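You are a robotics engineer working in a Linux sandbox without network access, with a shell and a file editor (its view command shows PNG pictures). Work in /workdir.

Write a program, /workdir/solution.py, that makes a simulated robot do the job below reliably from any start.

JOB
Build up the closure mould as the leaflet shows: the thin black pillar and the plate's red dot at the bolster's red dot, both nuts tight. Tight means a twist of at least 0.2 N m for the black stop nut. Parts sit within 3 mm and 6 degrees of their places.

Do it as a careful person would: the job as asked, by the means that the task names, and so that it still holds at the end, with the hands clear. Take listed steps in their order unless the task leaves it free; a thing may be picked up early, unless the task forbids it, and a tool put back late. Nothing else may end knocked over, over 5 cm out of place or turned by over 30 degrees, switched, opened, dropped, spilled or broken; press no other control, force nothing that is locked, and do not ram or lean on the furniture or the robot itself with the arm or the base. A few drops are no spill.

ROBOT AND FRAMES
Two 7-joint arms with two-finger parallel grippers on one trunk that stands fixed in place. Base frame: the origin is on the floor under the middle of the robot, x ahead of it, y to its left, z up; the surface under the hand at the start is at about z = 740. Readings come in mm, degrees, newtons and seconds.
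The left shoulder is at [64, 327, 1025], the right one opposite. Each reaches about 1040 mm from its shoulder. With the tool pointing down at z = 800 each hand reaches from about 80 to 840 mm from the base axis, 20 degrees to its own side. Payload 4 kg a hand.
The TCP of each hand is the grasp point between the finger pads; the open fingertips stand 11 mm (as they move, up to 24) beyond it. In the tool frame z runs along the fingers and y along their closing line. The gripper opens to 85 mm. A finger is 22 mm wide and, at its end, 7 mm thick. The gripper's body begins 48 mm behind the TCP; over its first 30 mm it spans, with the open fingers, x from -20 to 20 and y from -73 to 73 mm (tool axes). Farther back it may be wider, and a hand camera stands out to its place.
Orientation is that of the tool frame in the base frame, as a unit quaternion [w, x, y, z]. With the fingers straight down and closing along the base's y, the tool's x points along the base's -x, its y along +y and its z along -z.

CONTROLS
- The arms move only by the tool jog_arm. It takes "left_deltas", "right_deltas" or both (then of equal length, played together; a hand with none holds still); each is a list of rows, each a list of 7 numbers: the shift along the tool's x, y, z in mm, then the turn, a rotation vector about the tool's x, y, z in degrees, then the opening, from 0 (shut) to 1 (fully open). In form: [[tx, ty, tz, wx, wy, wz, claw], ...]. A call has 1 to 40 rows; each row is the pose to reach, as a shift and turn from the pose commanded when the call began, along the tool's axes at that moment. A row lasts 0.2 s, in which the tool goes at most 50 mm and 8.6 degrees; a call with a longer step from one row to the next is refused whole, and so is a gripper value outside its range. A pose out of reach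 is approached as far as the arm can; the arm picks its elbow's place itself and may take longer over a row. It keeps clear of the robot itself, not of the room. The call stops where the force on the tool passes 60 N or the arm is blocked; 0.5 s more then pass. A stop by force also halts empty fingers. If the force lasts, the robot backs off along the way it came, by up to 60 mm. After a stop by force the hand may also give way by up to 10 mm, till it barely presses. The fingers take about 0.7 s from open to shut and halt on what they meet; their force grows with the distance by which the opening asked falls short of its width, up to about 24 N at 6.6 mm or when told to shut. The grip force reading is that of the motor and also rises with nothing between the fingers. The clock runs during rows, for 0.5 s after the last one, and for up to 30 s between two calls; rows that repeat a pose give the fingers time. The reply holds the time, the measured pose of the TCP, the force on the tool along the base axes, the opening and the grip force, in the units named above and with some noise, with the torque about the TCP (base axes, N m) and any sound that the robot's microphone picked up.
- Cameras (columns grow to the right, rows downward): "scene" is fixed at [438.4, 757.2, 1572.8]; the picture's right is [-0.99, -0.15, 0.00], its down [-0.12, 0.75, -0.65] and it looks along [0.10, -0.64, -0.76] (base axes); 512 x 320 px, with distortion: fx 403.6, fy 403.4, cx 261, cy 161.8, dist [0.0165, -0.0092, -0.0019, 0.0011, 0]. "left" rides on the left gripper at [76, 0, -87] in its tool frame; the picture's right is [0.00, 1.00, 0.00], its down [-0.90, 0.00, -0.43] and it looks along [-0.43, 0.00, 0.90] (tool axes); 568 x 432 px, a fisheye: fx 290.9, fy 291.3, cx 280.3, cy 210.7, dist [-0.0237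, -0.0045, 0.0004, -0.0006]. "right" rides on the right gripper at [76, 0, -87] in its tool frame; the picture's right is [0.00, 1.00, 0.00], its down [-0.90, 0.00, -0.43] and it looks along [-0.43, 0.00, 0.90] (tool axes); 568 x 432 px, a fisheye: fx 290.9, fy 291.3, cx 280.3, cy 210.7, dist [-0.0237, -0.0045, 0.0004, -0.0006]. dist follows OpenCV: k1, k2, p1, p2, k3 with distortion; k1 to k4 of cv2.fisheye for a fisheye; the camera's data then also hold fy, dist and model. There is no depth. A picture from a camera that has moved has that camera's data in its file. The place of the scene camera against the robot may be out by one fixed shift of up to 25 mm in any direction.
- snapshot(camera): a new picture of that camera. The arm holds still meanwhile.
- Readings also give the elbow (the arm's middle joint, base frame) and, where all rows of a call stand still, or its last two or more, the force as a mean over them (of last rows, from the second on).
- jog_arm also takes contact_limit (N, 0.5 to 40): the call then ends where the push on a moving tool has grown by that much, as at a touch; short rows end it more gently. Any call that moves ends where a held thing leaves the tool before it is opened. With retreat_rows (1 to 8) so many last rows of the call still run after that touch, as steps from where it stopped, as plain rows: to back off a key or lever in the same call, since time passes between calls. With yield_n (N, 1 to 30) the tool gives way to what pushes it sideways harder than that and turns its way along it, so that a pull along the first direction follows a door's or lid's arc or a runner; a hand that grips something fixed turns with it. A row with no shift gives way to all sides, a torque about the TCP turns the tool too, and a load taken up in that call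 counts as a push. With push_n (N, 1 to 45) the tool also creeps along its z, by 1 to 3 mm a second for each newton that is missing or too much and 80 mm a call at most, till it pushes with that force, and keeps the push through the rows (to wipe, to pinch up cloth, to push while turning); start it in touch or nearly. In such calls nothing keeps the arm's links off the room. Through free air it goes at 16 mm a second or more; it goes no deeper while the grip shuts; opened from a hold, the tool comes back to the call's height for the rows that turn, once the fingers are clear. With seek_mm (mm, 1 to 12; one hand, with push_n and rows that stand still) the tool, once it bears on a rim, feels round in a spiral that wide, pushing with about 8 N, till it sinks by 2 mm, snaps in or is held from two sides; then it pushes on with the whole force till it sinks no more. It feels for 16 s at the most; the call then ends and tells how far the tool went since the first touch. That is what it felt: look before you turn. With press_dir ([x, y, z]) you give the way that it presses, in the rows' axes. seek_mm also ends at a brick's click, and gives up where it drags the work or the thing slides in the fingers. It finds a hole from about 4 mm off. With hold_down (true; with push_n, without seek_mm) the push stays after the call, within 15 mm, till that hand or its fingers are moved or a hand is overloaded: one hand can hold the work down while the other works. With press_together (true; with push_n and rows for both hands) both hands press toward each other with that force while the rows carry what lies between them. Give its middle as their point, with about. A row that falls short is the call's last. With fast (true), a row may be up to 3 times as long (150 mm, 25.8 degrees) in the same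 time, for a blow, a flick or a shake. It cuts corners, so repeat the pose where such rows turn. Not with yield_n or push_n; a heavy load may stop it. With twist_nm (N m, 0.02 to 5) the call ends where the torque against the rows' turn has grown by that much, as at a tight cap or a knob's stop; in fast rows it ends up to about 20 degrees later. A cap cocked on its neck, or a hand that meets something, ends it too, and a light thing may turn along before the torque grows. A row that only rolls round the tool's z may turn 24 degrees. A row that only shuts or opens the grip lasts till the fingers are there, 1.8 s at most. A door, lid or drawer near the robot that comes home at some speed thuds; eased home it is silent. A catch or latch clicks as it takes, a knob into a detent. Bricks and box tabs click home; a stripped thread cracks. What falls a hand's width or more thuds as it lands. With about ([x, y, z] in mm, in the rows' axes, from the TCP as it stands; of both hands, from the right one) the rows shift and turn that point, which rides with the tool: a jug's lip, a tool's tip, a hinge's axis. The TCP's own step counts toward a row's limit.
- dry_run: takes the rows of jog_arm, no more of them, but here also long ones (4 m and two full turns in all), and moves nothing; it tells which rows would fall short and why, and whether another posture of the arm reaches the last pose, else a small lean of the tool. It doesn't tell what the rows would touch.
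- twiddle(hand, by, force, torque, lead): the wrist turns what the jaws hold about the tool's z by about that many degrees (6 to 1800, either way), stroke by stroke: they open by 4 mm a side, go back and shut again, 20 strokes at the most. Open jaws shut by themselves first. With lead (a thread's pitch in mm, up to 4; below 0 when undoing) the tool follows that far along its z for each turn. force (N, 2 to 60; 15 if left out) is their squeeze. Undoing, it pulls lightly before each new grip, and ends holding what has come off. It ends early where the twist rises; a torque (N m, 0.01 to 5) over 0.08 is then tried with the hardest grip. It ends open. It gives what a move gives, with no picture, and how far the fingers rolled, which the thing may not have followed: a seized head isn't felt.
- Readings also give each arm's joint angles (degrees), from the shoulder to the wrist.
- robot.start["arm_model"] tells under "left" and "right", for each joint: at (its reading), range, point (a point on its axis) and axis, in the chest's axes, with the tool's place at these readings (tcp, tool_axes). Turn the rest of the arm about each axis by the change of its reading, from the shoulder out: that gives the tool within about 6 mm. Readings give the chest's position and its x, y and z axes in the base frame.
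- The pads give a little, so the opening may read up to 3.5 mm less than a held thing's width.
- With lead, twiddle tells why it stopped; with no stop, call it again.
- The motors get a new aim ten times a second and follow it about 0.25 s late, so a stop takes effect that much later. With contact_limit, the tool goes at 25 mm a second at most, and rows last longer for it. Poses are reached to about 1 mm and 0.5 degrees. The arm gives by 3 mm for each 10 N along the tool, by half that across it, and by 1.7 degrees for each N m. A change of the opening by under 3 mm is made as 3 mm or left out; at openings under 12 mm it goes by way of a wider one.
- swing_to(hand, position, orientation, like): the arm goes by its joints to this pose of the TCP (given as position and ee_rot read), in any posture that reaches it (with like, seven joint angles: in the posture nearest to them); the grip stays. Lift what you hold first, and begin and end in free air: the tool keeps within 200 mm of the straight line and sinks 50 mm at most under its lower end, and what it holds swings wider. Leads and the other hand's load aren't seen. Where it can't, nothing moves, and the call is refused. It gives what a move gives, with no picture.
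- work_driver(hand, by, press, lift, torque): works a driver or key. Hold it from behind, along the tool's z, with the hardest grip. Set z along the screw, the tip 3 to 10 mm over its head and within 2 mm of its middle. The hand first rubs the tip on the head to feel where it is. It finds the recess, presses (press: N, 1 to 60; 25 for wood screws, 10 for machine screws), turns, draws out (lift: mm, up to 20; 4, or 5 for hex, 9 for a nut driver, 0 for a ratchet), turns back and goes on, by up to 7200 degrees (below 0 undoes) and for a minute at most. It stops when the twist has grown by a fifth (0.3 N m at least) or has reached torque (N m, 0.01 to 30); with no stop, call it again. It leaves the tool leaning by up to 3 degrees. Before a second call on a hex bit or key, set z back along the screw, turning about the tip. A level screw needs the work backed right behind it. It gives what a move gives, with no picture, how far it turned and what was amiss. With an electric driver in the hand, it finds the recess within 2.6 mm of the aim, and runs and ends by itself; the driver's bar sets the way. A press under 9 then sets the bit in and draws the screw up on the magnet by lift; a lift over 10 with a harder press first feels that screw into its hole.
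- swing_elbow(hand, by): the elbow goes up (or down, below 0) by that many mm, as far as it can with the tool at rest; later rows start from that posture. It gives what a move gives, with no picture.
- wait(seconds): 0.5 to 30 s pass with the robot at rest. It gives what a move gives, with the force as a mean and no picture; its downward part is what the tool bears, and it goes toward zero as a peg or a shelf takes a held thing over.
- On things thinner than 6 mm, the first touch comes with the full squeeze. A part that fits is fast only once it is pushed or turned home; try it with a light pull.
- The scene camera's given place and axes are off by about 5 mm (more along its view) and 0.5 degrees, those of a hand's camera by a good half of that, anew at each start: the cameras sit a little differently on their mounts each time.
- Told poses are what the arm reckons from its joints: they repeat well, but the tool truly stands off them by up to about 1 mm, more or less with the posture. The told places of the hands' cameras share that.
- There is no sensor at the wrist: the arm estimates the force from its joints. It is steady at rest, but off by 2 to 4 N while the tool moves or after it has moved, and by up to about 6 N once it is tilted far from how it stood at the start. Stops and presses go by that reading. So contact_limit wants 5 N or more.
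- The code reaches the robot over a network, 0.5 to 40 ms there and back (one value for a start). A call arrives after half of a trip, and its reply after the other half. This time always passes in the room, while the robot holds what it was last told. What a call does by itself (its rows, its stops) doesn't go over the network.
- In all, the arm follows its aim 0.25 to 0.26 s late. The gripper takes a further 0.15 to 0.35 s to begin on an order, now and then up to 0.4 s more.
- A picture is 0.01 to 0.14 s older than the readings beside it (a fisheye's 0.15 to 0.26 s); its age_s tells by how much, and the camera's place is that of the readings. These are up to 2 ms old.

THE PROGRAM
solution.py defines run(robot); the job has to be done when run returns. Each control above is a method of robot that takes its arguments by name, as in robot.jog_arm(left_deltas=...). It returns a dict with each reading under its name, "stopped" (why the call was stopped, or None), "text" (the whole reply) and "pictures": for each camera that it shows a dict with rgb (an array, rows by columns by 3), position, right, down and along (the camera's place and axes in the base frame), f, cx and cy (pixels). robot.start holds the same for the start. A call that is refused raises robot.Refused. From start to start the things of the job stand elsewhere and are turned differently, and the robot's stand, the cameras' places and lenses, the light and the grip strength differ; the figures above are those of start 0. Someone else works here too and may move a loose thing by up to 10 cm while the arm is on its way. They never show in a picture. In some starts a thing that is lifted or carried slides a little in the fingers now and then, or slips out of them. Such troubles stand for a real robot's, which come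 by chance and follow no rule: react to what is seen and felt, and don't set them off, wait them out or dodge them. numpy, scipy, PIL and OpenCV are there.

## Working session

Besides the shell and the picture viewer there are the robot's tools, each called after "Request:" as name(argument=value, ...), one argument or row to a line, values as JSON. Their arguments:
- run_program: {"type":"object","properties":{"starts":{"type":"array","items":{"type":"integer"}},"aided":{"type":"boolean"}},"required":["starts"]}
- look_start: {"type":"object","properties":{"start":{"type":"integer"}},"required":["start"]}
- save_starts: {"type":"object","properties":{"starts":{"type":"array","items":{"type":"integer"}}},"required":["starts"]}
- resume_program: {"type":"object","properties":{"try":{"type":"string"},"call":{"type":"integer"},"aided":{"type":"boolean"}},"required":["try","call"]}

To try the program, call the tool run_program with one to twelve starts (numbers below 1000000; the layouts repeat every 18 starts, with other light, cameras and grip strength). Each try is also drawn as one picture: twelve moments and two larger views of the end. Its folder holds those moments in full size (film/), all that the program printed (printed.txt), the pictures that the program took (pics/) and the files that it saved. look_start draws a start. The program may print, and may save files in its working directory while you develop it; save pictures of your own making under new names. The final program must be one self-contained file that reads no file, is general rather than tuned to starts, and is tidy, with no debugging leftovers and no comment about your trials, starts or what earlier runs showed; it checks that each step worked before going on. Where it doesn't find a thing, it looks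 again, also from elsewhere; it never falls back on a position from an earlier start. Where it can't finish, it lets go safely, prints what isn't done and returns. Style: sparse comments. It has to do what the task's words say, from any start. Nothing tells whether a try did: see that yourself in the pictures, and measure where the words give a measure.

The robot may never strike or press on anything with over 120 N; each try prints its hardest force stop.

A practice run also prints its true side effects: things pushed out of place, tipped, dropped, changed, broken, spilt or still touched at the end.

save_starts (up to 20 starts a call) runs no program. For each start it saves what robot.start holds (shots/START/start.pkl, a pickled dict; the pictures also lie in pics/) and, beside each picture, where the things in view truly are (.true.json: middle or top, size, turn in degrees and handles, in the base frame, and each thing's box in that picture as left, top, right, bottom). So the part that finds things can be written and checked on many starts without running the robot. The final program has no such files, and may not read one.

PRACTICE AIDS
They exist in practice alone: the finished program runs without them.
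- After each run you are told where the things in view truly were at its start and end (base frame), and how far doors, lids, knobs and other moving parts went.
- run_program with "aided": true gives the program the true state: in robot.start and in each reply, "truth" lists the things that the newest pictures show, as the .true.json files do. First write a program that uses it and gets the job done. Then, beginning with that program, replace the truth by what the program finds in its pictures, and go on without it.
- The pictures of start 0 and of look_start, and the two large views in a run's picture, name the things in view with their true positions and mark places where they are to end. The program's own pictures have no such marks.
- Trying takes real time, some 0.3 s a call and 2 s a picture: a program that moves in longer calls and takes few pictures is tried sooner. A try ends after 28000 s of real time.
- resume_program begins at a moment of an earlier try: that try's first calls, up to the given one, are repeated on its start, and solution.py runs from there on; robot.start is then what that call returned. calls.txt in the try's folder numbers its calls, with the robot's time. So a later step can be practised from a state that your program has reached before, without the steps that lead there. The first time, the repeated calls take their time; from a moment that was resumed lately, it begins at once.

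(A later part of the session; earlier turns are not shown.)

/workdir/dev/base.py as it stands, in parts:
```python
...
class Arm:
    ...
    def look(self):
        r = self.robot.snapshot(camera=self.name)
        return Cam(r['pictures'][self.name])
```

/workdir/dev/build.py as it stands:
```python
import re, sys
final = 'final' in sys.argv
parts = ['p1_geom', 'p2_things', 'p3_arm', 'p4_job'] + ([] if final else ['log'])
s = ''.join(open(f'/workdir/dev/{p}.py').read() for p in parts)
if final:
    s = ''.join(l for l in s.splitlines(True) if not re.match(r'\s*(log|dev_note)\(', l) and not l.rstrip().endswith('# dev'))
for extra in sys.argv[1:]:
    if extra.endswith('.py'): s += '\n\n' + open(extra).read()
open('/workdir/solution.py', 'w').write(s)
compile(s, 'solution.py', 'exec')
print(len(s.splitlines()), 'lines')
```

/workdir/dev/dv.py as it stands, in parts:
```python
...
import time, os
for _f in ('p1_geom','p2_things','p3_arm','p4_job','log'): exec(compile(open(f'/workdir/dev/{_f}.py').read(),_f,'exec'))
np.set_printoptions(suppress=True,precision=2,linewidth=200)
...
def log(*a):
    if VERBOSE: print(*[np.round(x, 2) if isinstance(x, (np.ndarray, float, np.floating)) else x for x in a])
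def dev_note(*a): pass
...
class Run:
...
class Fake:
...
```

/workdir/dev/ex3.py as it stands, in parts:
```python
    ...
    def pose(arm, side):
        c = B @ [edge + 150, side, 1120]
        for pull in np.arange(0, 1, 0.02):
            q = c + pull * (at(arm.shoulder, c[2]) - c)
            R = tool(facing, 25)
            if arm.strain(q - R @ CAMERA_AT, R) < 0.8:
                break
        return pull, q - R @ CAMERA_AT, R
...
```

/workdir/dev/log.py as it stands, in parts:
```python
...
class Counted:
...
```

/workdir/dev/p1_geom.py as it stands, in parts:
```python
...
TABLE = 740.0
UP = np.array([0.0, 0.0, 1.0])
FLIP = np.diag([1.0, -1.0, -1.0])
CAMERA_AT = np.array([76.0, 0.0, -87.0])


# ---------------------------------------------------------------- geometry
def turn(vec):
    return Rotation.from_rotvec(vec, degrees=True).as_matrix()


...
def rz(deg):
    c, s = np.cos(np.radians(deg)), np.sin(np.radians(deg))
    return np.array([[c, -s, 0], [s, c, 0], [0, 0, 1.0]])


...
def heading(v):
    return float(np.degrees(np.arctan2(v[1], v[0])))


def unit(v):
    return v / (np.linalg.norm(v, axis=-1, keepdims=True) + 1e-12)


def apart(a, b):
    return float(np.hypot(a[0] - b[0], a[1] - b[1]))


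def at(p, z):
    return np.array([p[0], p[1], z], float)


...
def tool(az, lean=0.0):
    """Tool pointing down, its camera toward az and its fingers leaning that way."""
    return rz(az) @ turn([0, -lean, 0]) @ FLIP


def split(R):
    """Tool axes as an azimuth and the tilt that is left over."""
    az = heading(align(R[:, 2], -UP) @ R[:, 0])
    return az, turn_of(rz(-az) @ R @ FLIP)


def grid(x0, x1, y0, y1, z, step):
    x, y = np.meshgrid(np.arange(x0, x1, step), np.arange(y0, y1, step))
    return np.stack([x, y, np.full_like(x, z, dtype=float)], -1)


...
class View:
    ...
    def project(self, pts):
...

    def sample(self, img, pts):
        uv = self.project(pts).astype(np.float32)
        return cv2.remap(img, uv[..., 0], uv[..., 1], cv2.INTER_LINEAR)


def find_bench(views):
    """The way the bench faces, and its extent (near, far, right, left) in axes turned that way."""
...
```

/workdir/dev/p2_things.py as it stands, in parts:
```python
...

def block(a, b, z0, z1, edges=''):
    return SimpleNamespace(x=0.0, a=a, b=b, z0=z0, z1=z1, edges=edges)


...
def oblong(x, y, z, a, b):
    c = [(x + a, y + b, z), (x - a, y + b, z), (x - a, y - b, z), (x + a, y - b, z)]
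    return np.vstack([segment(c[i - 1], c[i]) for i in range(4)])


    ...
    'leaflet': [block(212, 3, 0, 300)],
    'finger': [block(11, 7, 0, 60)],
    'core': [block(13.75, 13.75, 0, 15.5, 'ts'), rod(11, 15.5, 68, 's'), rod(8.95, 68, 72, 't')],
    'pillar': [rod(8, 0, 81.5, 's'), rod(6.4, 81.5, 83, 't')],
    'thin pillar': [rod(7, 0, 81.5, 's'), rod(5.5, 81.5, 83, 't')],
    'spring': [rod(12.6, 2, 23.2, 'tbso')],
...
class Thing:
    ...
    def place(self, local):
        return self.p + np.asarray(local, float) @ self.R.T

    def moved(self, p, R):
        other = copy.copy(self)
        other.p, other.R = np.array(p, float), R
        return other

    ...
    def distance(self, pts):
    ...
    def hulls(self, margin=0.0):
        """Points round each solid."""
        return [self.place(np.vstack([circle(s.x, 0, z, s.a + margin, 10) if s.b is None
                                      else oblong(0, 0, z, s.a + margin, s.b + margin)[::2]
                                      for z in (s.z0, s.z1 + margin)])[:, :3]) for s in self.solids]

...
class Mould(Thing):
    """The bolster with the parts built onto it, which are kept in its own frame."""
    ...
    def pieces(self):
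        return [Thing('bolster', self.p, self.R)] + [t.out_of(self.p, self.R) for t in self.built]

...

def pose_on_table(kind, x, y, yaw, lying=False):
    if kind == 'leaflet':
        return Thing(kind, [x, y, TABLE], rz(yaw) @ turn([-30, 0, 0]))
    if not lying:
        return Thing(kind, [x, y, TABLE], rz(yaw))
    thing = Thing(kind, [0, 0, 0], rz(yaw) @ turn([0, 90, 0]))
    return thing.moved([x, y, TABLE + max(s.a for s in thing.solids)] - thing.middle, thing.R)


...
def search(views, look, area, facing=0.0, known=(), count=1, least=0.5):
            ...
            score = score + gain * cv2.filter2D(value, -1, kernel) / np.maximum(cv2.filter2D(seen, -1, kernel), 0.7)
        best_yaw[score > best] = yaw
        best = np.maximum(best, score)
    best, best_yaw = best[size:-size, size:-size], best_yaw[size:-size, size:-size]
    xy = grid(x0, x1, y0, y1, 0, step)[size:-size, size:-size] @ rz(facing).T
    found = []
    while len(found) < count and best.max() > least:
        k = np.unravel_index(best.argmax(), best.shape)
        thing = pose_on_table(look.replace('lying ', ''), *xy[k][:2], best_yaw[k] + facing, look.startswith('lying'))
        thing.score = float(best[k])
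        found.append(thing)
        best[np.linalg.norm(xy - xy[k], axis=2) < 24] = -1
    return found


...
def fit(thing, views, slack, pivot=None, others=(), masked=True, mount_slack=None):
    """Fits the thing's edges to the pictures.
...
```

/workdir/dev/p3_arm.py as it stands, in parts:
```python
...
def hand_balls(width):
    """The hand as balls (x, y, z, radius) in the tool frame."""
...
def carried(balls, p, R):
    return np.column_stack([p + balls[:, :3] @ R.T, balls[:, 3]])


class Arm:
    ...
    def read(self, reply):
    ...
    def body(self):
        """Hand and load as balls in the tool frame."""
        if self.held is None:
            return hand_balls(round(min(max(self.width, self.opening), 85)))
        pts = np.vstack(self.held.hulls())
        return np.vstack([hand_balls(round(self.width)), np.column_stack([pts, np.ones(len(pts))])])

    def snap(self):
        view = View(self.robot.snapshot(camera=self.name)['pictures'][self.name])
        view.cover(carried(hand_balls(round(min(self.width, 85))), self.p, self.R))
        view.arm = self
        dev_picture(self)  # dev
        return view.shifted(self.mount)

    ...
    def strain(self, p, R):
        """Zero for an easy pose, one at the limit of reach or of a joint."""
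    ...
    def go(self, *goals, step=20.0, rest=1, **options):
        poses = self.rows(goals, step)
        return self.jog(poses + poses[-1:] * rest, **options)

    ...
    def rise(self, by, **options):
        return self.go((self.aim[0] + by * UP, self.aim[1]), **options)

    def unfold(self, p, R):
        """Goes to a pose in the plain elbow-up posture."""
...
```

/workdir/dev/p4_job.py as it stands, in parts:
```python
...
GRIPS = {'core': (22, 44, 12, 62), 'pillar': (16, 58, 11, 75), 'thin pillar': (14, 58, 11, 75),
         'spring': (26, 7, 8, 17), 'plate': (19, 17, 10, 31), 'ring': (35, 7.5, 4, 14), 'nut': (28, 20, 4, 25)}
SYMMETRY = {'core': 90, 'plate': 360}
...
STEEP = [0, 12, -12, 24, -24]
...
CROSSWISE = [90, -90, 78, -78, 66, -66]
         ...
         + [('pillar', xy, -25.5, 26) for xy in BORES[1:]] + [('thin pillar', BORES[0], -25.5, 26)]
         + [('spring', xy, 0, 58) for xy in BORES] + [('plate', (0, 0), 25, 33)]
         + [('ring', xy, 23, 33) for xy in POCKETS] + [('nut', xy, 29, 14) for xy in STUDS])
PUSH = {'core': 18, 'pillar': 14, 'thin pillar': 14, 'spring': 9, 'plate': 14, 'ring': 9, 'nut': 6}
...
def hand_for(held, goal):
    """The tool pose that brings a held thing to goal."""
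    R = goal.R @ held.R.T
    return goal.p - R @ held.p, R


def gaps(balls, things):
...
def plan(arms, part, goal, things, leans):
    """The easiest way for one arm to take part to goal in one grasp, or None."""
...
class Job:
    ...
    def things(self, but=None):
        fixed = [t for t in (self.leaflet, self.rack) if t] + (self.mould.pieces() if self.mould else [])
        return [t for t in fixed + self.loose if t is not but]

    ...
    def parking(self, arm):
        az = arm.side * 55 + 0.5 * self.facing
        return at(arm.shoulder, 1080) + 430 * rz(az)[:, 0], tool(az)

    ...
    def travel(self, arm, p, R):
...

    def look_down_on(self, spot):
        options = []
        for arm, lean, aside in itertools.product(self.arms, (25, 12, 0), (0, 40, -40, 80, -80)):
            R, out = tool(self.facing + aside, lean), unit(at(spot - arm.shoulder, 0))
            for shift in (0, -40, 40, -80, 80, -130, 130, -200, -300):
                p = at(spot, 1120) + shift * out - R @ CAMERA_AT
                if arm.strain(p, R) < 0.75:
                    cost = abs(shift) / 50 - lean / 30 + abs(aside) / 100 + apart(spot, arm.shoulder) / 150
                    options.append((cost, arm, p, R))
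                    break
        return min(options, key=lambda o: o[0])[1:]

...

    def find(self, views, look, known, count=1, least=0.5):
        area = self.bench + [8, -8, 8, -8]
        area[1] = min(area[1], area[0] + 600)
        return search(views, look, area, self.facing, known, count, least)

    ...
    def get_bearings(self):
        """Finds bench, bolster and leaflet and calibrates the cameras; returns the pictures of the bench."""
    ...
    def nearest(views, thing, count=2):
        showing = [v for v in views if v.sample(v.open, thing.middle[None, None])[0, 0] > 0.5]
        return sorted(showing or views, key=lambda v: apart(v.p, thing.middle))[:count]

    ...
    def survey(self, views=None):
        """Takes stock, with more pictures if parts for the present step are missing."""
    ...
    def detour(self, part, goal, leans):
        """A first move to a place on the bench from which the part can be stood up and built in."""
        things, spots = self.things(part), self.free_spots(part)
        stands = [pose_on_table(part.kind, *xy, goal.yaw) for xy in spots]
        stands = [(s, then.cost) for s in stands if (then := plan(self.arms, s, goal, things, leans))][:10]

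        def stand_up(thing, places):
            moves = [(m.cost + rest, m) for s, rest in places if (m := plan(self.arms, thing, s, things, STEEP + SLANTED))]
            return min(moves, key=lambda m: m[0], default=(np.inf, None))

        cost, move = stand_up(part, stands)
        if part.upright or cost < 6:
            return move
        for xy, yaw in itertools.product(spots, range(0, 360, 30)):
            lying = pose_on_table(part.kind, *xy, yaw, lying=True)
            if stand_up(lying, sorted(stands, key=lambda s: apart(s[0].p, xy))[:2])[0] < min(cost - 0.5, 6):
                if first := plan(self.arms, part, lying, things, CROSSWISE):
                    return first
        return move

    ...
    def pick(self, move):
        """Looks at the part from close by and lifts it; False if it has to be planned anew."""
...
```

View /workdir/v/a.png

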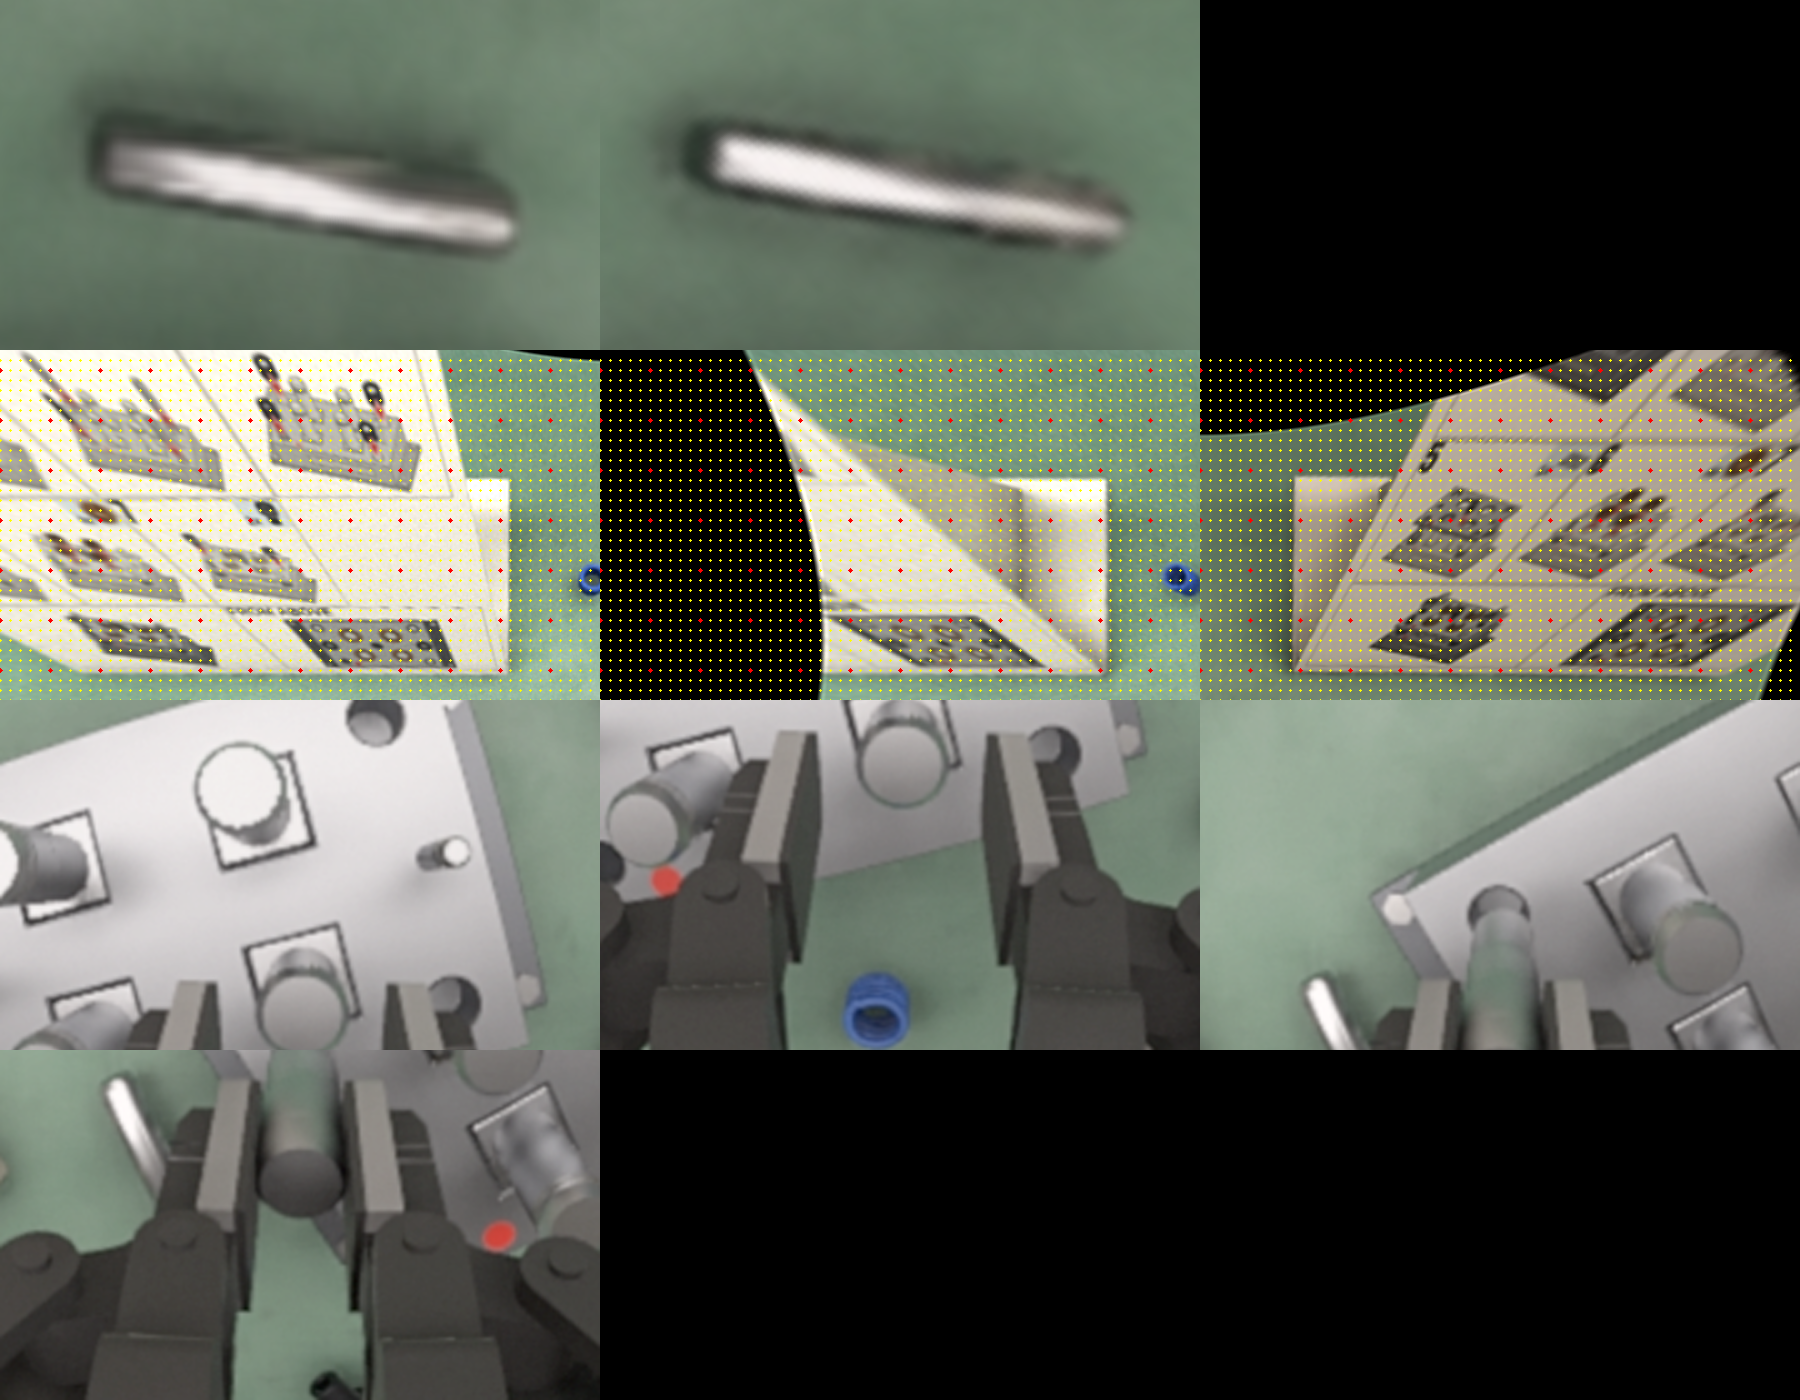

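```bash
cd /workdir/dev; cp p1_geom.py old_p1.py; cp p2_things.py old_p2.py; cp p3_arm.py old_p3.py; cp p4_job.py old_p4.py
python - <<'EOF'
import re
s=open('p1_geom.py').read()
s=s.replace('''    def sample(self, img, pts):
''','''    def depths(self, things):
        """How far it is to these things at each pixel of a hand's camera."""
        rows, cols = np.indices(self.lens.shape)[:, ::2, ::2]
        xy = (np.stack([cols, rows], -1) + 0.5 - self.c) / self.f
        r = np.linalg.norm(xy, axis=2, keepdims=True)
        t = r / (1 + r ** 2 * (self.dist[0] + r ** 2 * self.dist[1]))
        rays = np.dstack([unit(xy) * np.sin(t), np.cos(t)]) @ self.R.T
        depth = np.full(rows.shape, 1e4, np.float32)
        for thing in things:
            far = np.linalg.norm(thing.middle - self.p)
            cone = rays @ (thing.middle - self.p) > np.sqrt(max(far ** 2 - (thing.size + 3) ** 2, 0))
            aimed, way = rays[cone], np.full(cone.sum(), max(far - thing.size, 0))
            for _ in range(18):
                gap = thing.distance(self.p + way[:, None] * aimed)
                way += gap * (gap > 1)
            depth[cone] = np.minimum(depth[cone], np.where(gap < 2, way, 1e4))
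        return cv2.resize(depth, self.lens.shape[::-1], interpolation=cv2.INTER_NEAREST)

    def sample(self, img, pts):
''')
open('p1_geom.py','w').write(s)

s=open('p2_things.py').read()
s=s.replace('''def block(a, b, z0, z1, edges=''):
    return SimpleNamespace(x=0.0, a=a''','''def block(a, b, z0, z1, edges='', x=0.0):
    return SimpleNamespace(x=x, a=a''')
s=s.replace("else oblong(0, 0, z, s.a + margin, s.b + margin)[::2]","else oblong(s.x, 0, z, s.a + margin, s.b + margin)[::2]")
s=s.replace("""    'finger':""","""    'stand': [block(98, 213, 0, 3, x=96), block(45, 130, 0, 180, x=150)],
    'finger':""")
s=s.replace('''def pose_on_table(kind, x, y, yaw, lying=False):
    if kind == 'leaflet':
        return Thing(kind, [x, y, TABLE], rz(yaw) @ turn([-30, 0, 0]))
    if not lying:
        return Thing(kind, [x, y, TABLE], rz(yaw))
    thing = Thing(kind, [0, 0, 0], rz(yaw) @ turn([0, 90, 0]))
    return thing.moved([x, y, TABLE + max(s.a for s in thing.solids)] - thing.middle, thing.R)
''','''def pose_on_table(kind, x, y, yaw, tilt=0):
    if kind == 'leaflet':
        return Thing(kind, [x, y, TABLE], rz(yaw) @ turn([-30, 0, 0]))
    thing = Thing(kind, [0, 0, 0], rz(yaw) @ turn([0, tilt, 0]))
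    lowest = np.vstack(thing.hulls())[:, 2].min() if tilt else 0
    return thing.moved([x, y, TABLE] - at(thing.middle, lowest), thing.R)
''')
s=s.replace("best_yaw[k] + facing, look.startswith('lying'))","best_yaw[k] + facing, 90 * look.startswith('lying'))")
open('p2_things.py','w').write(s)
EOF
cat > p2b_hunt.py <<'EOF'


COLOURS = {'core': 'steel', 'pillar': 'steel', 'thin pillar': 'dark', 'spring': 'blue', 'ring': 'gold', 'nut': 'dark'}


@functools.lru_cache(maxsize=None)
def outlines(kind):
    """Pairs of points just inside and outside a part's outline, seen at every sixth degree to its axis."""
    found = []
    for tilt in range(0, 181, 6):
        thing, mask = Thing(kind, [0, 0, 0], turn([0, tilt, 0])), np.zeros((400, 400), np.uint8)
        for hull in thing.hulls():
            cv2.fillConvexPoly(mask, cv2.convexHull(np.rint(4 * (hull - thing.middle)[:, :2] + 200).astype(np.int32)), 1)
        line = (cv2.findContours(mask, cv2.RETR_EXTERNAL, cv2.CHAIN_APPROX_NONE)[0][0][:, 0] - 200) / 4
        k = np.arange(32) * len(line) // 32
        out = unit(line[(k + 8) % len(line)] - line[k - 8])[:, ::-1] * [-1, 1]
        found.append(np.vstack([line[k] - 2.5 * out, line[k] + 2.5 * out]))
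    return np.array(found, np.float32)


class Hunt:
    """Searches pictures for a round part in any pose."""

    def __init__(self, views, kind, known):
        self.views, self.kind = views, kind
        self.layers = [np.dstack([np.log(cv2.GaussianBlur(v.rgb, (0, 0), 1.0) + 20), v.maps[COLOURS[kind]]]) for v in views]
        self.free = [v.depths(known) * v.open for v in views]

    def seeds(self, pts):
        """Those points which show the part's colour wherever they are in sight."""
        hits, sights = np.zeros(len(pts)), np.zeros(len(pts))
        for view, layer, free in zip(self.views, self.layers, self.free):
            u, v = np.clip(np.rint(view.project(pts)), 0, np.array(free.shape[::-1]) - 1).astype(int).T
            seen = free[v, u] > np.linalg.norm(pts - view.p, axis=1) + 6
            hits, sights = hits + seen * cv2.dilate(layer[..., 3], np.ones((3, 3)))[v, u], sights + seen
            keep = sights - hits < 0.35 * len(self.views) + 1
            pts, hits, sights = pts[keep], hits[keep], sights[keep]
        return pts[(sights >= 2) & (hits > 0.7 * sights)]

    def merit(self, middles, axes):
        """How well the outlines of these poses show in the pictures."""
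        total, sights = np.zeros(len(middles)), np.zeros(len(middles))
        for view, layer, free in zip(self.views, self.layers, self.free):
            uv = view.project(middles)
            shown = np.flatnonzero((np.linalg.norm(uv - view.c, axis=1) < 250))
            if len(shown) == 0:
                continue
            c, axis, uv = middles[shown], axes[shown], uv[shown]
            far = np.linalg.norm(view.p - c, axis=1, keepdims=True)
            back = (view.p - c) / far
            cos = np.clip((axis * back).sum(1), -1, 1)
            side = unit(np.cross(back, axis))
            scale = np.stack([view.project(c + d) - uv for d in (np.cross(side, back), side)], 1).astype(np.float32)
            q = uv[:, None].astype(np.float32) + outlines(self.kind)[np.rint(np.degrees(np.arccos(cos)) / 6).astype(int)] @ scale
            inner, outer = np.split(cv2.remap(layer, q, None, cv2.INTER_LINEAR), 2, axis=1)
            seen = cv2.remap(free, q, None, cv2.INTER_NEAREST) > far - 8
            seen = seen[:, :32] & seen[:, 32:]
            step = inner[..., :3] - outer[..., :3]
            contrast = abs(step[..., 1]) + 3 * (abs(step[..., 0] - step[..., 1]) + abs(step[..., 2] - step[..., 1]))
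            worth = contrast / (contrast + 0.3) * (0.3 + 0.7 * inner[..., 3])
            if COLOURS[self.kind] != 'steel':
                worth *= 1 - outer[..., 3]
            weight = (300 / far[:, 0]) ** 2
            total[shown] += weight * (worth * seen).mean(1)
            sights[shown] += weight * (0.3 * seen.any(1) + 0.7 * seen.mean(1))
        return total / (sights + 0.5)

    def best(self, pts, count):
        """The likeliest poses with their middles near these points."""
        seeds, rng = self.seeds(pts), np.random.default_rng(0)
        log('  seeds', len(pts), len(seeds))
        if len(seeds) == 0:
            return []
        part, pool = Thing(self.kind, [0, 0, 0]), []
        for _ in range(int(np.clip(len(seeds) / 400, 2, 12))):
            middles = seeds[rng.integers(len(seeds), size=20000)] + rng.normal(0, 8 if part.height < 30 else 2, (20000, 3))
            axes = unit(rng.normal(size=(20000, 3)) * np.where(rng.random((20000, 1)) < 0.6, [1, 1, 0.1], 1))
            keep = middles[:, 2] - abs(axes[:, 2]) * part.height / 2 > TABLE - 3
            pool.append(np.column_stack([middles[keep], axes[keep], self.merit(middles[keep], axes[keep])]))
        pool = np.vstack(pool)
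        for size, n in ((1.0, 120), (0.7, 60), (0.5, 40), (0.3, 30), (0.2, 20)):
            pool = np.repeat(distinct(pool, n), 120, 0)
            noise = size * rng.normal(size=(len(pool), 7)) * (np.arange(len(pool)) % 120 > 0)[:, None]
            middles = pool[:, :3] + 3 * noise[:, :3] + 0.12 * part.height * noise[:, 6:] * pool[:, 3:6]
            axes = unit(pool[:, 3:6] + 7 / part.size * noise[:, 3:6])
            pool = np.column_stack([middles, axes, self.merit(middles, axes)])
        found = []
        for row in distinct(pool, count):
            R = rz(heading(row[3:6])) @ turn([0, np.degrees(np.arccos(row[5])), 0])
            found.append(part.moved(row[:3] - part.height / 2 * row[3:6], R))
            found[-1].score = row[6]
        return found


def distinct(pool, count):
    """The best rows (middle, axis, merit), leaving out near repeats."""
    pool, kept = pool[np.argsort(-pool[:, 6])[:8000]], []
    while len(pool) and len(kept) < count:
        kept.append(pool[0])
        pool = pool[(np.linalg.norm(pool[:, :3] - pool[0, :3], axis=1) > 9) | (pool[:, 3:6] @ pool[0, 3:6] < 0.9)]
    return np.array(kept)
EOF
sed -i "s/('p1_geom','p2_things',/('p1_geom','p2_things','p2b_hunt',/" dv.py
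sed -i "s/'p2_things', /'p2_things', 'p2b_hunt', /" build.py
cat > t16.py <<'EOF'
from dv import *
def stand(L): return Thing('stand',at(L.p,TABLE),rz(L.yaw+90))
r=Run('008_start2')
cs=sorted(r.pics)
views=[r.view(c) for c in cs if 218<c<239]
known=[ts for c,tag,ts in r.notes if tag=='stock' and c==238][0]
known.append(stand(known[0]))
facing,bench=find_bench(views)
pts=np.vstack([grid(bench[0],bench[0]+600,bench[2],bench[3],TABLE+z,4).reshape(-1,3) for z in range(7,120,4)])@rz(facing).T
for kind,skip in (('pillar',None),('nut','nut'),('ring','ring'),('spring','spring'),('thin pillar','thin pillar'),('core','core'),('core',None)):
    t0=time.time(); K=[t for t in known if t.kind!=skip]
    h=Hunt(views,kind,K); t1=time.time()
    F=h.best(pts,8); print(kind,round(t1-t0,1),round(time.time()-t1,1))
    for f in F:
        g=fit(f,Job.nearest(views,f,4),[2,2,2,4,4,4],others=K)[0]
        print('   ',np.round(f.middle),f.R[:,2],round(f.score,2),'->',np.round(g.middle),g.R[:,2],round(g.share,2))
EOF
python t16.py
```

```text
Traceback (most recent call last):
  File "/workdir/dev/t16.py", line 12, in <module>
    h=Hunt(views,kind,K); t1=time.time()
  File "p2b_hunt", line 27, in __init__
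    except EOFError: return out
             ^^^^^^^^^^^^^^^
  File "p1_geom", line 157, in depths
numpy._core._exceptions._UFuncOutputCastingError: Cannot cast ufunc 'add' output from dtype('float64') to dtype('int64') with casting rule 'same_kind'
```

```bash
cd /workdir/dev; sed -i 's/max(far - thing.size, 0))/max(far - thing.size, 0.0))/' p1_geom.py; python t16.py
```

```text
  seeds 1409400 100203
pillar 0.6 4.1
    [627. -17. 879.] [-0.05 -0.7   0.71] 0.49 -> [627. -20. 880.] [-0.03 -0.75  0.66] 0.37
    [712. -63. 868.] [-0.37  0.41  0.83] 0.49 -> [712. -62. 868.] [-0.4   0.44  0.8 ] 0.34
    [625. -47. 893.] [ 0.07  0.17 -0.98] 0.49 -> [626. -46. 892.] [ 0.06  0.16 -0.99] 0.42
    [ 628. -102.  822.] [ 0.08 -0.51 -0.86] 0.48 -> [ 630. -102.  822.] [ 0.05 -0.5  -0.86] 0.41
    [ 628. -104.  827.] [-0.08  0.42  0.91] 0.48 -> [ 629. -103.  828.] [-0.07  0.44  0.89] 0.32
    [625. -25. 889.] [-0.04 -0.54  0.84] 0.48 -> [627. -26. 889.] [-0.05 -0.56  0.83] 0.36
    [626. -47. 883.] [ 0.1   0.33 -0.94] 0.47 -> [627. -47. 883.] [ 0.05  0.31 -0.95] 0.31
    [628. -95. 819.] [-0.06  0.64  0.76] 0.46 -> [630. -94. 819.] [-0.05  0.67  0.74] 0.32
  seeds 1409400 13564
nut 0.6 3.6
    [634. 332. 752.] [ 0.84 -0.54 -0.05] 0.49 -> [635. 332. 754.] [ 0.84 -0.55  0.  ] 0.64
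    [556. 124. 754.] [-0.99 -0.12 -0.  ] 0.47 -> [556. 124. 756.] [-0.99 -0.13  0.01] 0.74
    [556. 125. 751.] [-0.9  -0.02 -0.43] 0.39 -> [555. 125. 752.] [-0.93 -0.04 -0.37] 0.49
    [635. 333. 753.] [ 0.78 -0.5   0.39] 0.38 -> [634. 332. 753.] [ 0.82 -0.56  0.13] 0.56
    [556. 123. 755.] [-0.88 -0.17  0.45] 0.38 -> [556. 124. 756.] [-0.96 -0.14  0.24] 0.62
    [635. 333. 743.] [ 0.54 -0.51  0.67] 0.37 -> [634. 334. 743.] [ 0.56 -0.49  0.67] 0.43
    [635. 332. 750.] [ 0.78 -0.4  -0.48] 0.36 -> [635. 333. 750.] [ 0.76 -0.42 -0.49] 0.44
    [634. 328. 746.] [ 0.7  -0.09  0.7 ] 0.34 -> [634. 328. 747.] [ 0.73 -0.13  0.67] 0.35
  seeds 1409400 2434
ring 0.6 3.0
    [ 577. -240.  756.] [ 0.26  0.05 -0.97] 0.62 -> [ 577. -240.  763.] [ 0.29  0.11 -0.95] 0.52
    [ 579. -240.  755.] [-0.18  0.21 -0.96] 0.61 -> [ 580. -241.  758.] [-0.17  0.27 -0.95] 0.48
    [ 578. -240.  752.] [0.13 0.24 0.96] 0.61 -> [ 577. -241.  749.] [0.11 0.12 0.99] 0.59
    [ 577. -240.  752.] [ 0.48 -0.02  0.88] 0.6 -> [ 576. -239.  751.] [0.38 0.02 0.92] 0.51
    [ 579. -240.  755.] [-0.55 -0.17 -0.82] 0.6 -> [ 581. -240.  758.] [-0.56 -0.17 -0.81] 0.44
    [ 579. -240.  752.] [-0.46  0.04  0.89] 0.59 -> [ 581. -239.  750.] [-0.38  0.02  0.92] 0.46
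    [ 624. -320.  756.] [-0.2  -0.02 -0.98] 0.59 -> [ 625. -321.  758.] [-0.21 -0.01 -0.98] 0.55
    [ 578. -240.  756.] [-0.1  -0.24 -0.97] 0.58 -> [ 579. -238.  759.] [-0.07 -0.22 -0.97] 0.49
  seeds 1409400 1387
spring 0.5 2.3
    [ 676. -466.  755.] [ 0.04 -0.11 -0.99] 0.66 -> [ 676. -466.  754.] [ 0.03 -0.05 -1.  ] 0.58
    [ 676. -466.  753.] [-0.09  0.03  1.  ] 0.66 -> [ 676. -466.  753.] [-0.07  0.02  1.  ] 0.53
    [ 594. -187.  756.] [ 0.01 -0.05 -1.  ] 0.65 -> [ 594. -186.  756.] [ 0.03 -0.02 -1.  ] 0.47
    [ 595. -186.  754.] [-0.03  0.16  0.99] 0.64 -> [ 594. -187.  754.] [0.01 0.14 0.99] 0.52
    [551. -24. 754.] [ 0.04 -0.07 -1.  ] 0.62 -> [551. -24. 755.] [-0.02 -0.05 -1.  ] 0.74
    [ 595. -187.  753.] [ 0.02 -0.31  0.95] 0.62 -> [ 594. -187.  753.] [-0.01 -0.29  0.96] 0.46
    [552. -24. 754.] [-0.04  0.07  1.  ] 0.62 -> [551. -24. 753.] [0.02 0.05 1.  ] 0.69
    [ 594. -187.  755.] [-0.01  1.   -0.08] 0.6 -> [ 594. -188.  755.] [-0.01  1.   -0.07] 0.4
  seeds 1409400 13167
thin pillar 0.6 3.7
    [616. -23. 802.] [ 0.01  0.93 -0.37] 0.5 -> [616. -22. 804.] [ 0.01  0.96 -0.28] 0.49
    [616. -22. 803.] [-0.01 -0.96  0.29] 0.5 -> [616. -22. 804.] [-0.02 -0.95  0.32] 0.44
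    [616. -12. 794.] [-0.02 -0.9   0.43] 0.5 -> [616. -11. 793.] [-0.02 -0.9   0.44] 0.39
    [616.  -7. 792.] [ 0.02  0.94 -0.35] 0.5 -> [616.  -8. 791.] [ 0.02  0.92 -0.39] 0.39
    [615. -57. 829.] [-0.02  0.66  0.75] 0.5 -> [615. -55. 829.] [-0.01  0.69  0.73] 0.27
    [616. -12. 806.] [-0.01 -0.99 -0.14] 0.49 -> [616. -14. 807.] [ 0.   -0.99 -0.12] 0.42
    [616. -35. 810.] [ 0.01  0.92 -0.39] 0.49 -> [616. -34. 809.] [ 0.02  0.94 -0.35] 0.46
    [616.  -2. 804.] [ 0.01  1.   -0.03] 0.49 -> [616.  -1. 805.] [0.01 1.   0.02] 0.4
  seeds 1409400 102098
core 0.5 4.0
    [631. -59. 860.] [-0.02 -0.93 -0.36] 0.47 -> [632. -58. 862.] [-0.05 -0.94 -0.35] 0.34
    [631. -28. 868.] [ 0.03  0.89 -0.45] 0.47 -> [631. -28. 870.] [-0.04  0.92 -0.4 ] 0.38
    [631. -73. 861.] [ 0.03 -0.66 -0.75] 0.46 -> [632. -73. 860.] [-0.05 -0.68 -0.73] 0.39
    [701. -58. 882.] [-0.36  0.28  0.89] 0.46 -> [702. -58. 882.] [-0.34  0.32  0.88] 0.33
    [631. -31. 862.] [-0.07  1.   -0.  ] 0.46 -> [632. -30. 861.] [-0.07  1.   -0.03] 0.34
    [631. -59. 847.] [-0.06  0.99 -0.08] 0.46 -> [632. -60. 849.] [-0.06  1.    0.02] 0.35
    [631. -34. 860.] [-0.08 -0.99  0.1 ] 0.46 -> [632. -34. 861.] [-0.09 -0.99  0.06] 0.37
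    [631. -48. 867.] [-0.03  1.   -0.03] 0.46 -> [631. -52. 869.] [-0.07  1.    0.04] 0.26
  seeds 1409400 100203
core 0.6 3.9
    [630. -36. 875.] [ 0.05  0.23 -0.97] 0.49 -> [631. -34. 875.] [-0.    0.15 -0.99] 0.3
    [631. -29. 866.] [-0.09 -0.83  0.55] 0.48 -> [631. -30. 867.] [-0.1  -0.81  0.57] 0.36
    [630. -56. 883.] [-0.13  0.64  0.76] 0.48 -> [631. -54. 882.] [-0.12  0.64  0.76] 0.27
    [631. -14. 865.] [-0.09 -0.7   0.71] 0.48 -> [632. -13. 866.] [-0.11 -0.68  0.72] 0.35
    [631. -39. 871.] [-0.11 -0.93  0.36] 0.47 -> [631. -38. 870.] [-0.1  -0.91  0.4 ] 0.34
    [631. -56. 873.] [-0.12  0.73  0.67] 0.47 -> [631. -55. 873.] [-0.11  0.67  0.73] 0.36
    [631. -57. 860.] [-0.01 -0.91 -0.41] 0.47 -> [632. -59. 863.] [-0.06 -0.92 -0.39] 0.3
    [ 632. -101.  821.] [-0.16  0.42  0.89] 0.47 -> [ 634. -100.  823.] [-0.13  0.4   0.91] 0.28
```

```bash
cd /workdir/dev; python - <<'EOF'
s=open('p4_job.py').read()
s=s.replace("""'spring': (26, 7, 8, 17), 'plate': (19, 17, 10, 31), 'ring': (35, 7.5, 4, 14), 'nut': (28, 20, 4, 25)}""",
"""'spring': (25.5, 7, 8, 17), 'plate': (19.6, 22, 11, 35), 'ring': (35, 9.3, 4, 14), 'nut': (27.6, 20, 4, 25)}""")
s=s.replace("[('plate', (0, 0), 25, 33)]","[('plate', (0, 0), 24.7, 33)]").replace("('ring', xy, 23, 33)","('ring', xy, 26.7, 30)").replace("('nut', xy, 29, 14)","('nut', xy, 34.7, 9)")
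a=s.index("    def look_down_on(self, spot):"); b=s.index("    def find(self, views")
s=s[:a]+'''    def view_pose(self, spot, eye):
        """An arm and a pose that bring its camera near to eye, with spot in sight."""
        options, things = [], self.things()
        for arm, lean, aside in itertools.product(self.arms, (40, 25, 12, 0), (0, 40, -40, 80, -80)):
            R, out = tool(self.facing + aside, lean), unit(at(eye - arm.shoulder, 0))
            for shift in (0, -40, 40, -80, 80, -130, 130, -200, -300):
                p = eye + shift * out - R @ CAMERA_AT
                if arm.strain(p, R) < 0.75 and gaps(carried(hand_balls(85), p, R), things).min() > 30:
                    off = np.degrees(np.arccos(min(unit(spot - eye - shift * out) @ R @ SIGHT, 1)))
                    cost = abs(shift) / 50 + off / 30 + abs(aside) / 100 + lean / 100 + apart(spot, arm.shoulder) / 150
                    options.append((cost, arm, p, R))
                    break
        return min(options, key=lambda o: o[0], default=[None] * 4)[1:]

    def pictures_from(self, poses):
        views = []
        for arm in sorted(self.arms, key=lambda a: a is not self.busy):
            mine = [(p, R) for owner, p, R in poses if owner is arm]
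            while mine:
                mine.sort(key=lambda pose: apart(pose[0], arm.p))
                arm.opening = 85.0
                self.travel(arm, *mine.pop(0))
                views.append(arm.snap())
        return views

    def sweep(self, offset):
        near, _, right, left = self.bench
        sides = np.linspace(max(right + 150, -520), min(left - 150, 520), 5) + offset
        spots = [rz(self.facing) @ [near + x + offset, y, TABLE] for x in (40, 290) for y in sides]
        return self.pictures_from([self.view_pose(spot, at(spot, 1120)) for spot in spots])

    def look_round(self, spot, first=45):
        eyes = [at(spot, 1070) + 135 * rz(self.facing + first + 90 * k)[:, 0] for k in range(4)]
        return self.pictures_from([self.view_pose(at(spot, 770), eye) for eye in eyes])

'''+s[b:]
s=s.replace("fixed = [t for t in (self.leaflet, self.rack) if t] + (self.mould.pieces() if self.mould else [])",
"""fixed = self.mould.pieces() if self.mould else []
        if self.leaflet:
            fixed += [self.leaflet, Thing('stand', at(self.leaflet.p, TABLE), rz(self.leaflet.yaw + 90))]
        fixed += [self.rack] if self.rack else []""")
s=s.replace("lying = pose_on_table(part.kind, *xy, yaw, lying=True)","lying = pose_on_table(part.kind, *xy, yaw, 90)")
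open('p4_job.py','w').write(s)
s=open('p1_geom.py').read()
s=s.replace("CAMERA_AT = np.array([76.0, 0.0, -87.0])\n","CAMERA_AT = np.array([76.0, 0.0, -87.0])\nSIGHT = np.array([-0.43, 0.0, 0.9])\n")
open('p1_geom.py','w').write(s)
EOF
cat > ex4.py <<'EOF'
NAMES = {'mould core': 'core', 'guide pillar': 'pillar', 'thin black pillar': 'thin pillar', 'die spring': 'spring', 'stripper ring': 'ring'}


def run(robot):
    robot = Counted(robot)
    job = Job(robot)
    for arm in job.arms:
        arm.unfold(*job.parking(arm))
    job.survey(job.get_bearings())
    seed = int(abs(job.mould.p[0] * 7 + job.mould.p[1]) // 20)
    rng = np.random.default_rng(seed)

    def drop(kind, where):
        goal = Thing(kind, job.mould.place([0, 0, 80]), job.mould.R)
        parts = [t for t in job.loose if t.kind == kind]
        for _ in range(3):
            if not parts:
                return
            part = parts.pop()
            leans = CROSSWISE if kind == 'nut' else STEEP
            move = plan(job.arms, part, part, job.things(part), leans)
            try:
                if move and job.pick(move):
                    break
            except Astray as e:
                log('astray', e)
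            except Dropped as e:
                log('REAL DROP')
                move.arm.held = None
                break
        else:
            return
        arm = move.arm
        if arm.held:
            load = arm.load()
            if where == 'mould':
                spot = job.mould.place([rng.uniform(-85, 85), rng.uniform(-55, 55), 0])
            elif where == 'rack':
                spot = job.rack.place([rng.uniform(-85, 85), rng.uniform(-22, 22), 0])
            elif where == 'here':
                spot = load.p
            else:
                spot = load.p + rng.uniform(0.3, 0.6) * (job.mould.p - load.p)
            for z in range(790, 900, 5):
                p, R = hand_for(arm.held, load.moved(at(spot, z), load.R))
                if gaps(carried(arm.body(), p, R), job.things()).min() > 22:
                    break
            try:
                back = unit(at(arm.p - p, 0)) * 40 * (where != 'here')
                job.travel(arm, p + back + 10 * UP, R)
                arm.opening = GRIPS[kind][0] + 10
                arm.go((p, R), step=13)
            except (Dropped, Stuck) as e:
                log('REAL DROP or stuck', e)
        load, arm.held = (arm.load() if arm.held else job.taken), None
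        log('LETGO', kind, where, load.middle)
        arm.rise(50)
        dev_note('drop ' + where, load, *job.things())
        job.look_round(job.mould.p if where == 'mould' else load.middle)

    def build(n):
        for _ in range(n):
            try:
                job.step(*job.steps[0])
            except Stuck as e:
                log('stuck', e)
            job.steps.pop(0)

    n = 1 + seed % 3
    build(n)
    job.look_round(job.mould.p)
    for kind, where in [('core', 'mould'), ('pillar', 'mould'), ('pillar', 'rack'), ('core', 'way'), ('pillar', 'mould'), ('thin pillar', 'mould'), ('core', 'mould'),
                        ('spring', 'here'), ('spring', 'way'), ('spring', 'mould'), ('spring', 'way'), ('ring', 'here'), ('ring', 'way'), ('ring', 'mould'), ('ring', 'way'),
                        ('nut', 'way'), ('nut', 'mould'), ('plate', 'way' if seed % 2 else 'mould')]:
        try:
            drop(kind, where)
        except Stuck as e:
            log('stuck', e)
    job.sweep(0)
EOF
python build.py ex4.py; cat > t17.py <<'EOF'
from dv import *
for s in (0,2,3,9,16):
    W=pickle.load(open(f'world{s}.pkl','rb')); j=Job(Fake(s)); j.facing,j.bench=W.pop()
    for t in [Thing(*w) for w in W]:
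        if t.kind=='bolster': j.mould=Mould(t)
        elif t.kind in('rack','leaflet'): setattr(j,t.kind,t)
        else: j.loose.append(t)
    t0=time.time()
    j.pictures_from=lambda poses:print([(a.name[0],*np.round((p+R@CAMERA_AT-j.mould.p)@rz(j.facing))[:2].astype(int).tolist(),round(split(R)[0]-j.facing),round(-split(R)[1][1])) for a,p,R in poses])
    j.look_round(j.mould.p); j.sweep(0); print(time.time()-t0)
EOF
python t17.py
```

```text
1447 lines
[('l', 95, 95, 40, 0), ('l', -95, 95, 0, 25), ('l', -95, -95, 0, 40), ('l', 95, -95, 0, 12)]
[('r', -152, -502, 80, 25), ('r', -152, -264, -40, 25), ('l', -152, -25, 0, 25), ('l', -152, 214, 80, 25), ('l', -152, 452, -40, 25), ('r', 98, -502, 0, 25), ('r', 98, -264, 0, 25), ('l', 98, -25, 0, 25), ('l', 98, 214, 0, 25), ('l', 98, 452, 0, 25)]
0.26900315284729004
[('l', 95, 95, 0, 12), ('r', -95, 95, 0, 40), ('r', -95, -95, 0, 25), ('r', 95, -95, 0, 12)]
[('r', -152, -494, 0, 12), ('r', -152, -246, -40, 25), ('r', -152, 1, 0, 25), ('l', -152, 249, 40, 25), ('l', -152, 496, -40, 25), ('r', 98, -494, 0, 25), ('r', 98, -246, 0, 25), ('r', 98, 1, 0, 25), ('l', 98, 249, 0, 25), ('l', 98, 496, 0, 25)]
0.25354838371276855
[('r', 95, 95, 40, 0), ('r', -95, 95, -40, 40), ('r', -95, -95, 80, 40), ('r', 95, -95, -40, 0)]
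[('r', -152, -489, 40, 25), ('r', -114, -253, 80, 40), ('r', -152, 7, -80, 25), ('r', -152, 255, 0, 25), ('l', -152, 503, 0, 25), ('r', 98, -489, 0, 25), ('r', 98, -241, 0, 12), ('r', 98, 7, 0, 25), ('r', 98, 255, 0, 25), ('r', 98, 503, 40, 40)]
0.2412405014038086
[('l', 95, 95, 40, 0), ('l', -95, 95, 40, 25), ('l', -95, -95, 0, 40), ('l', 95, -95, -40, 0)]
[('l', -144, -389, -40, 25), ('l', -144, -168, 0, 25), ('l', -144, 53, 40, 25), ('l', -144, 275, 80, 40), ('l', -144, 496, -80, 25), ('l', 81, -358, -40, 40), ('l', 106, -168, 0, 25), ('l', 106, 53, 0, 25), ('l', 106, 275, 0, 25), ('l', 106, 496, 0, 25)]
0.24169111251831055
[('r', 95, 95, 40, 0), ('r', -95, 95, 0, 40), ('r', -95, -95, -40, 25), ('r', 95, -95, -40, 0)]
[('r', -152, -451, 40, 25), ('r', -152, -213, -80, 25), ('r', -152, 25, -40, 25), ('l', -152, 263, 80, 25), ('l', -152, 501, -80, 25), ('r', 98, -451, 0, 25), ('r', 98, -213, 0, 25), ('r', 98, 25, 0, 25), ('l', 98, 263, 0, 25), ('l', 98, 501, 0, 25)]
0.27098703384399414
```

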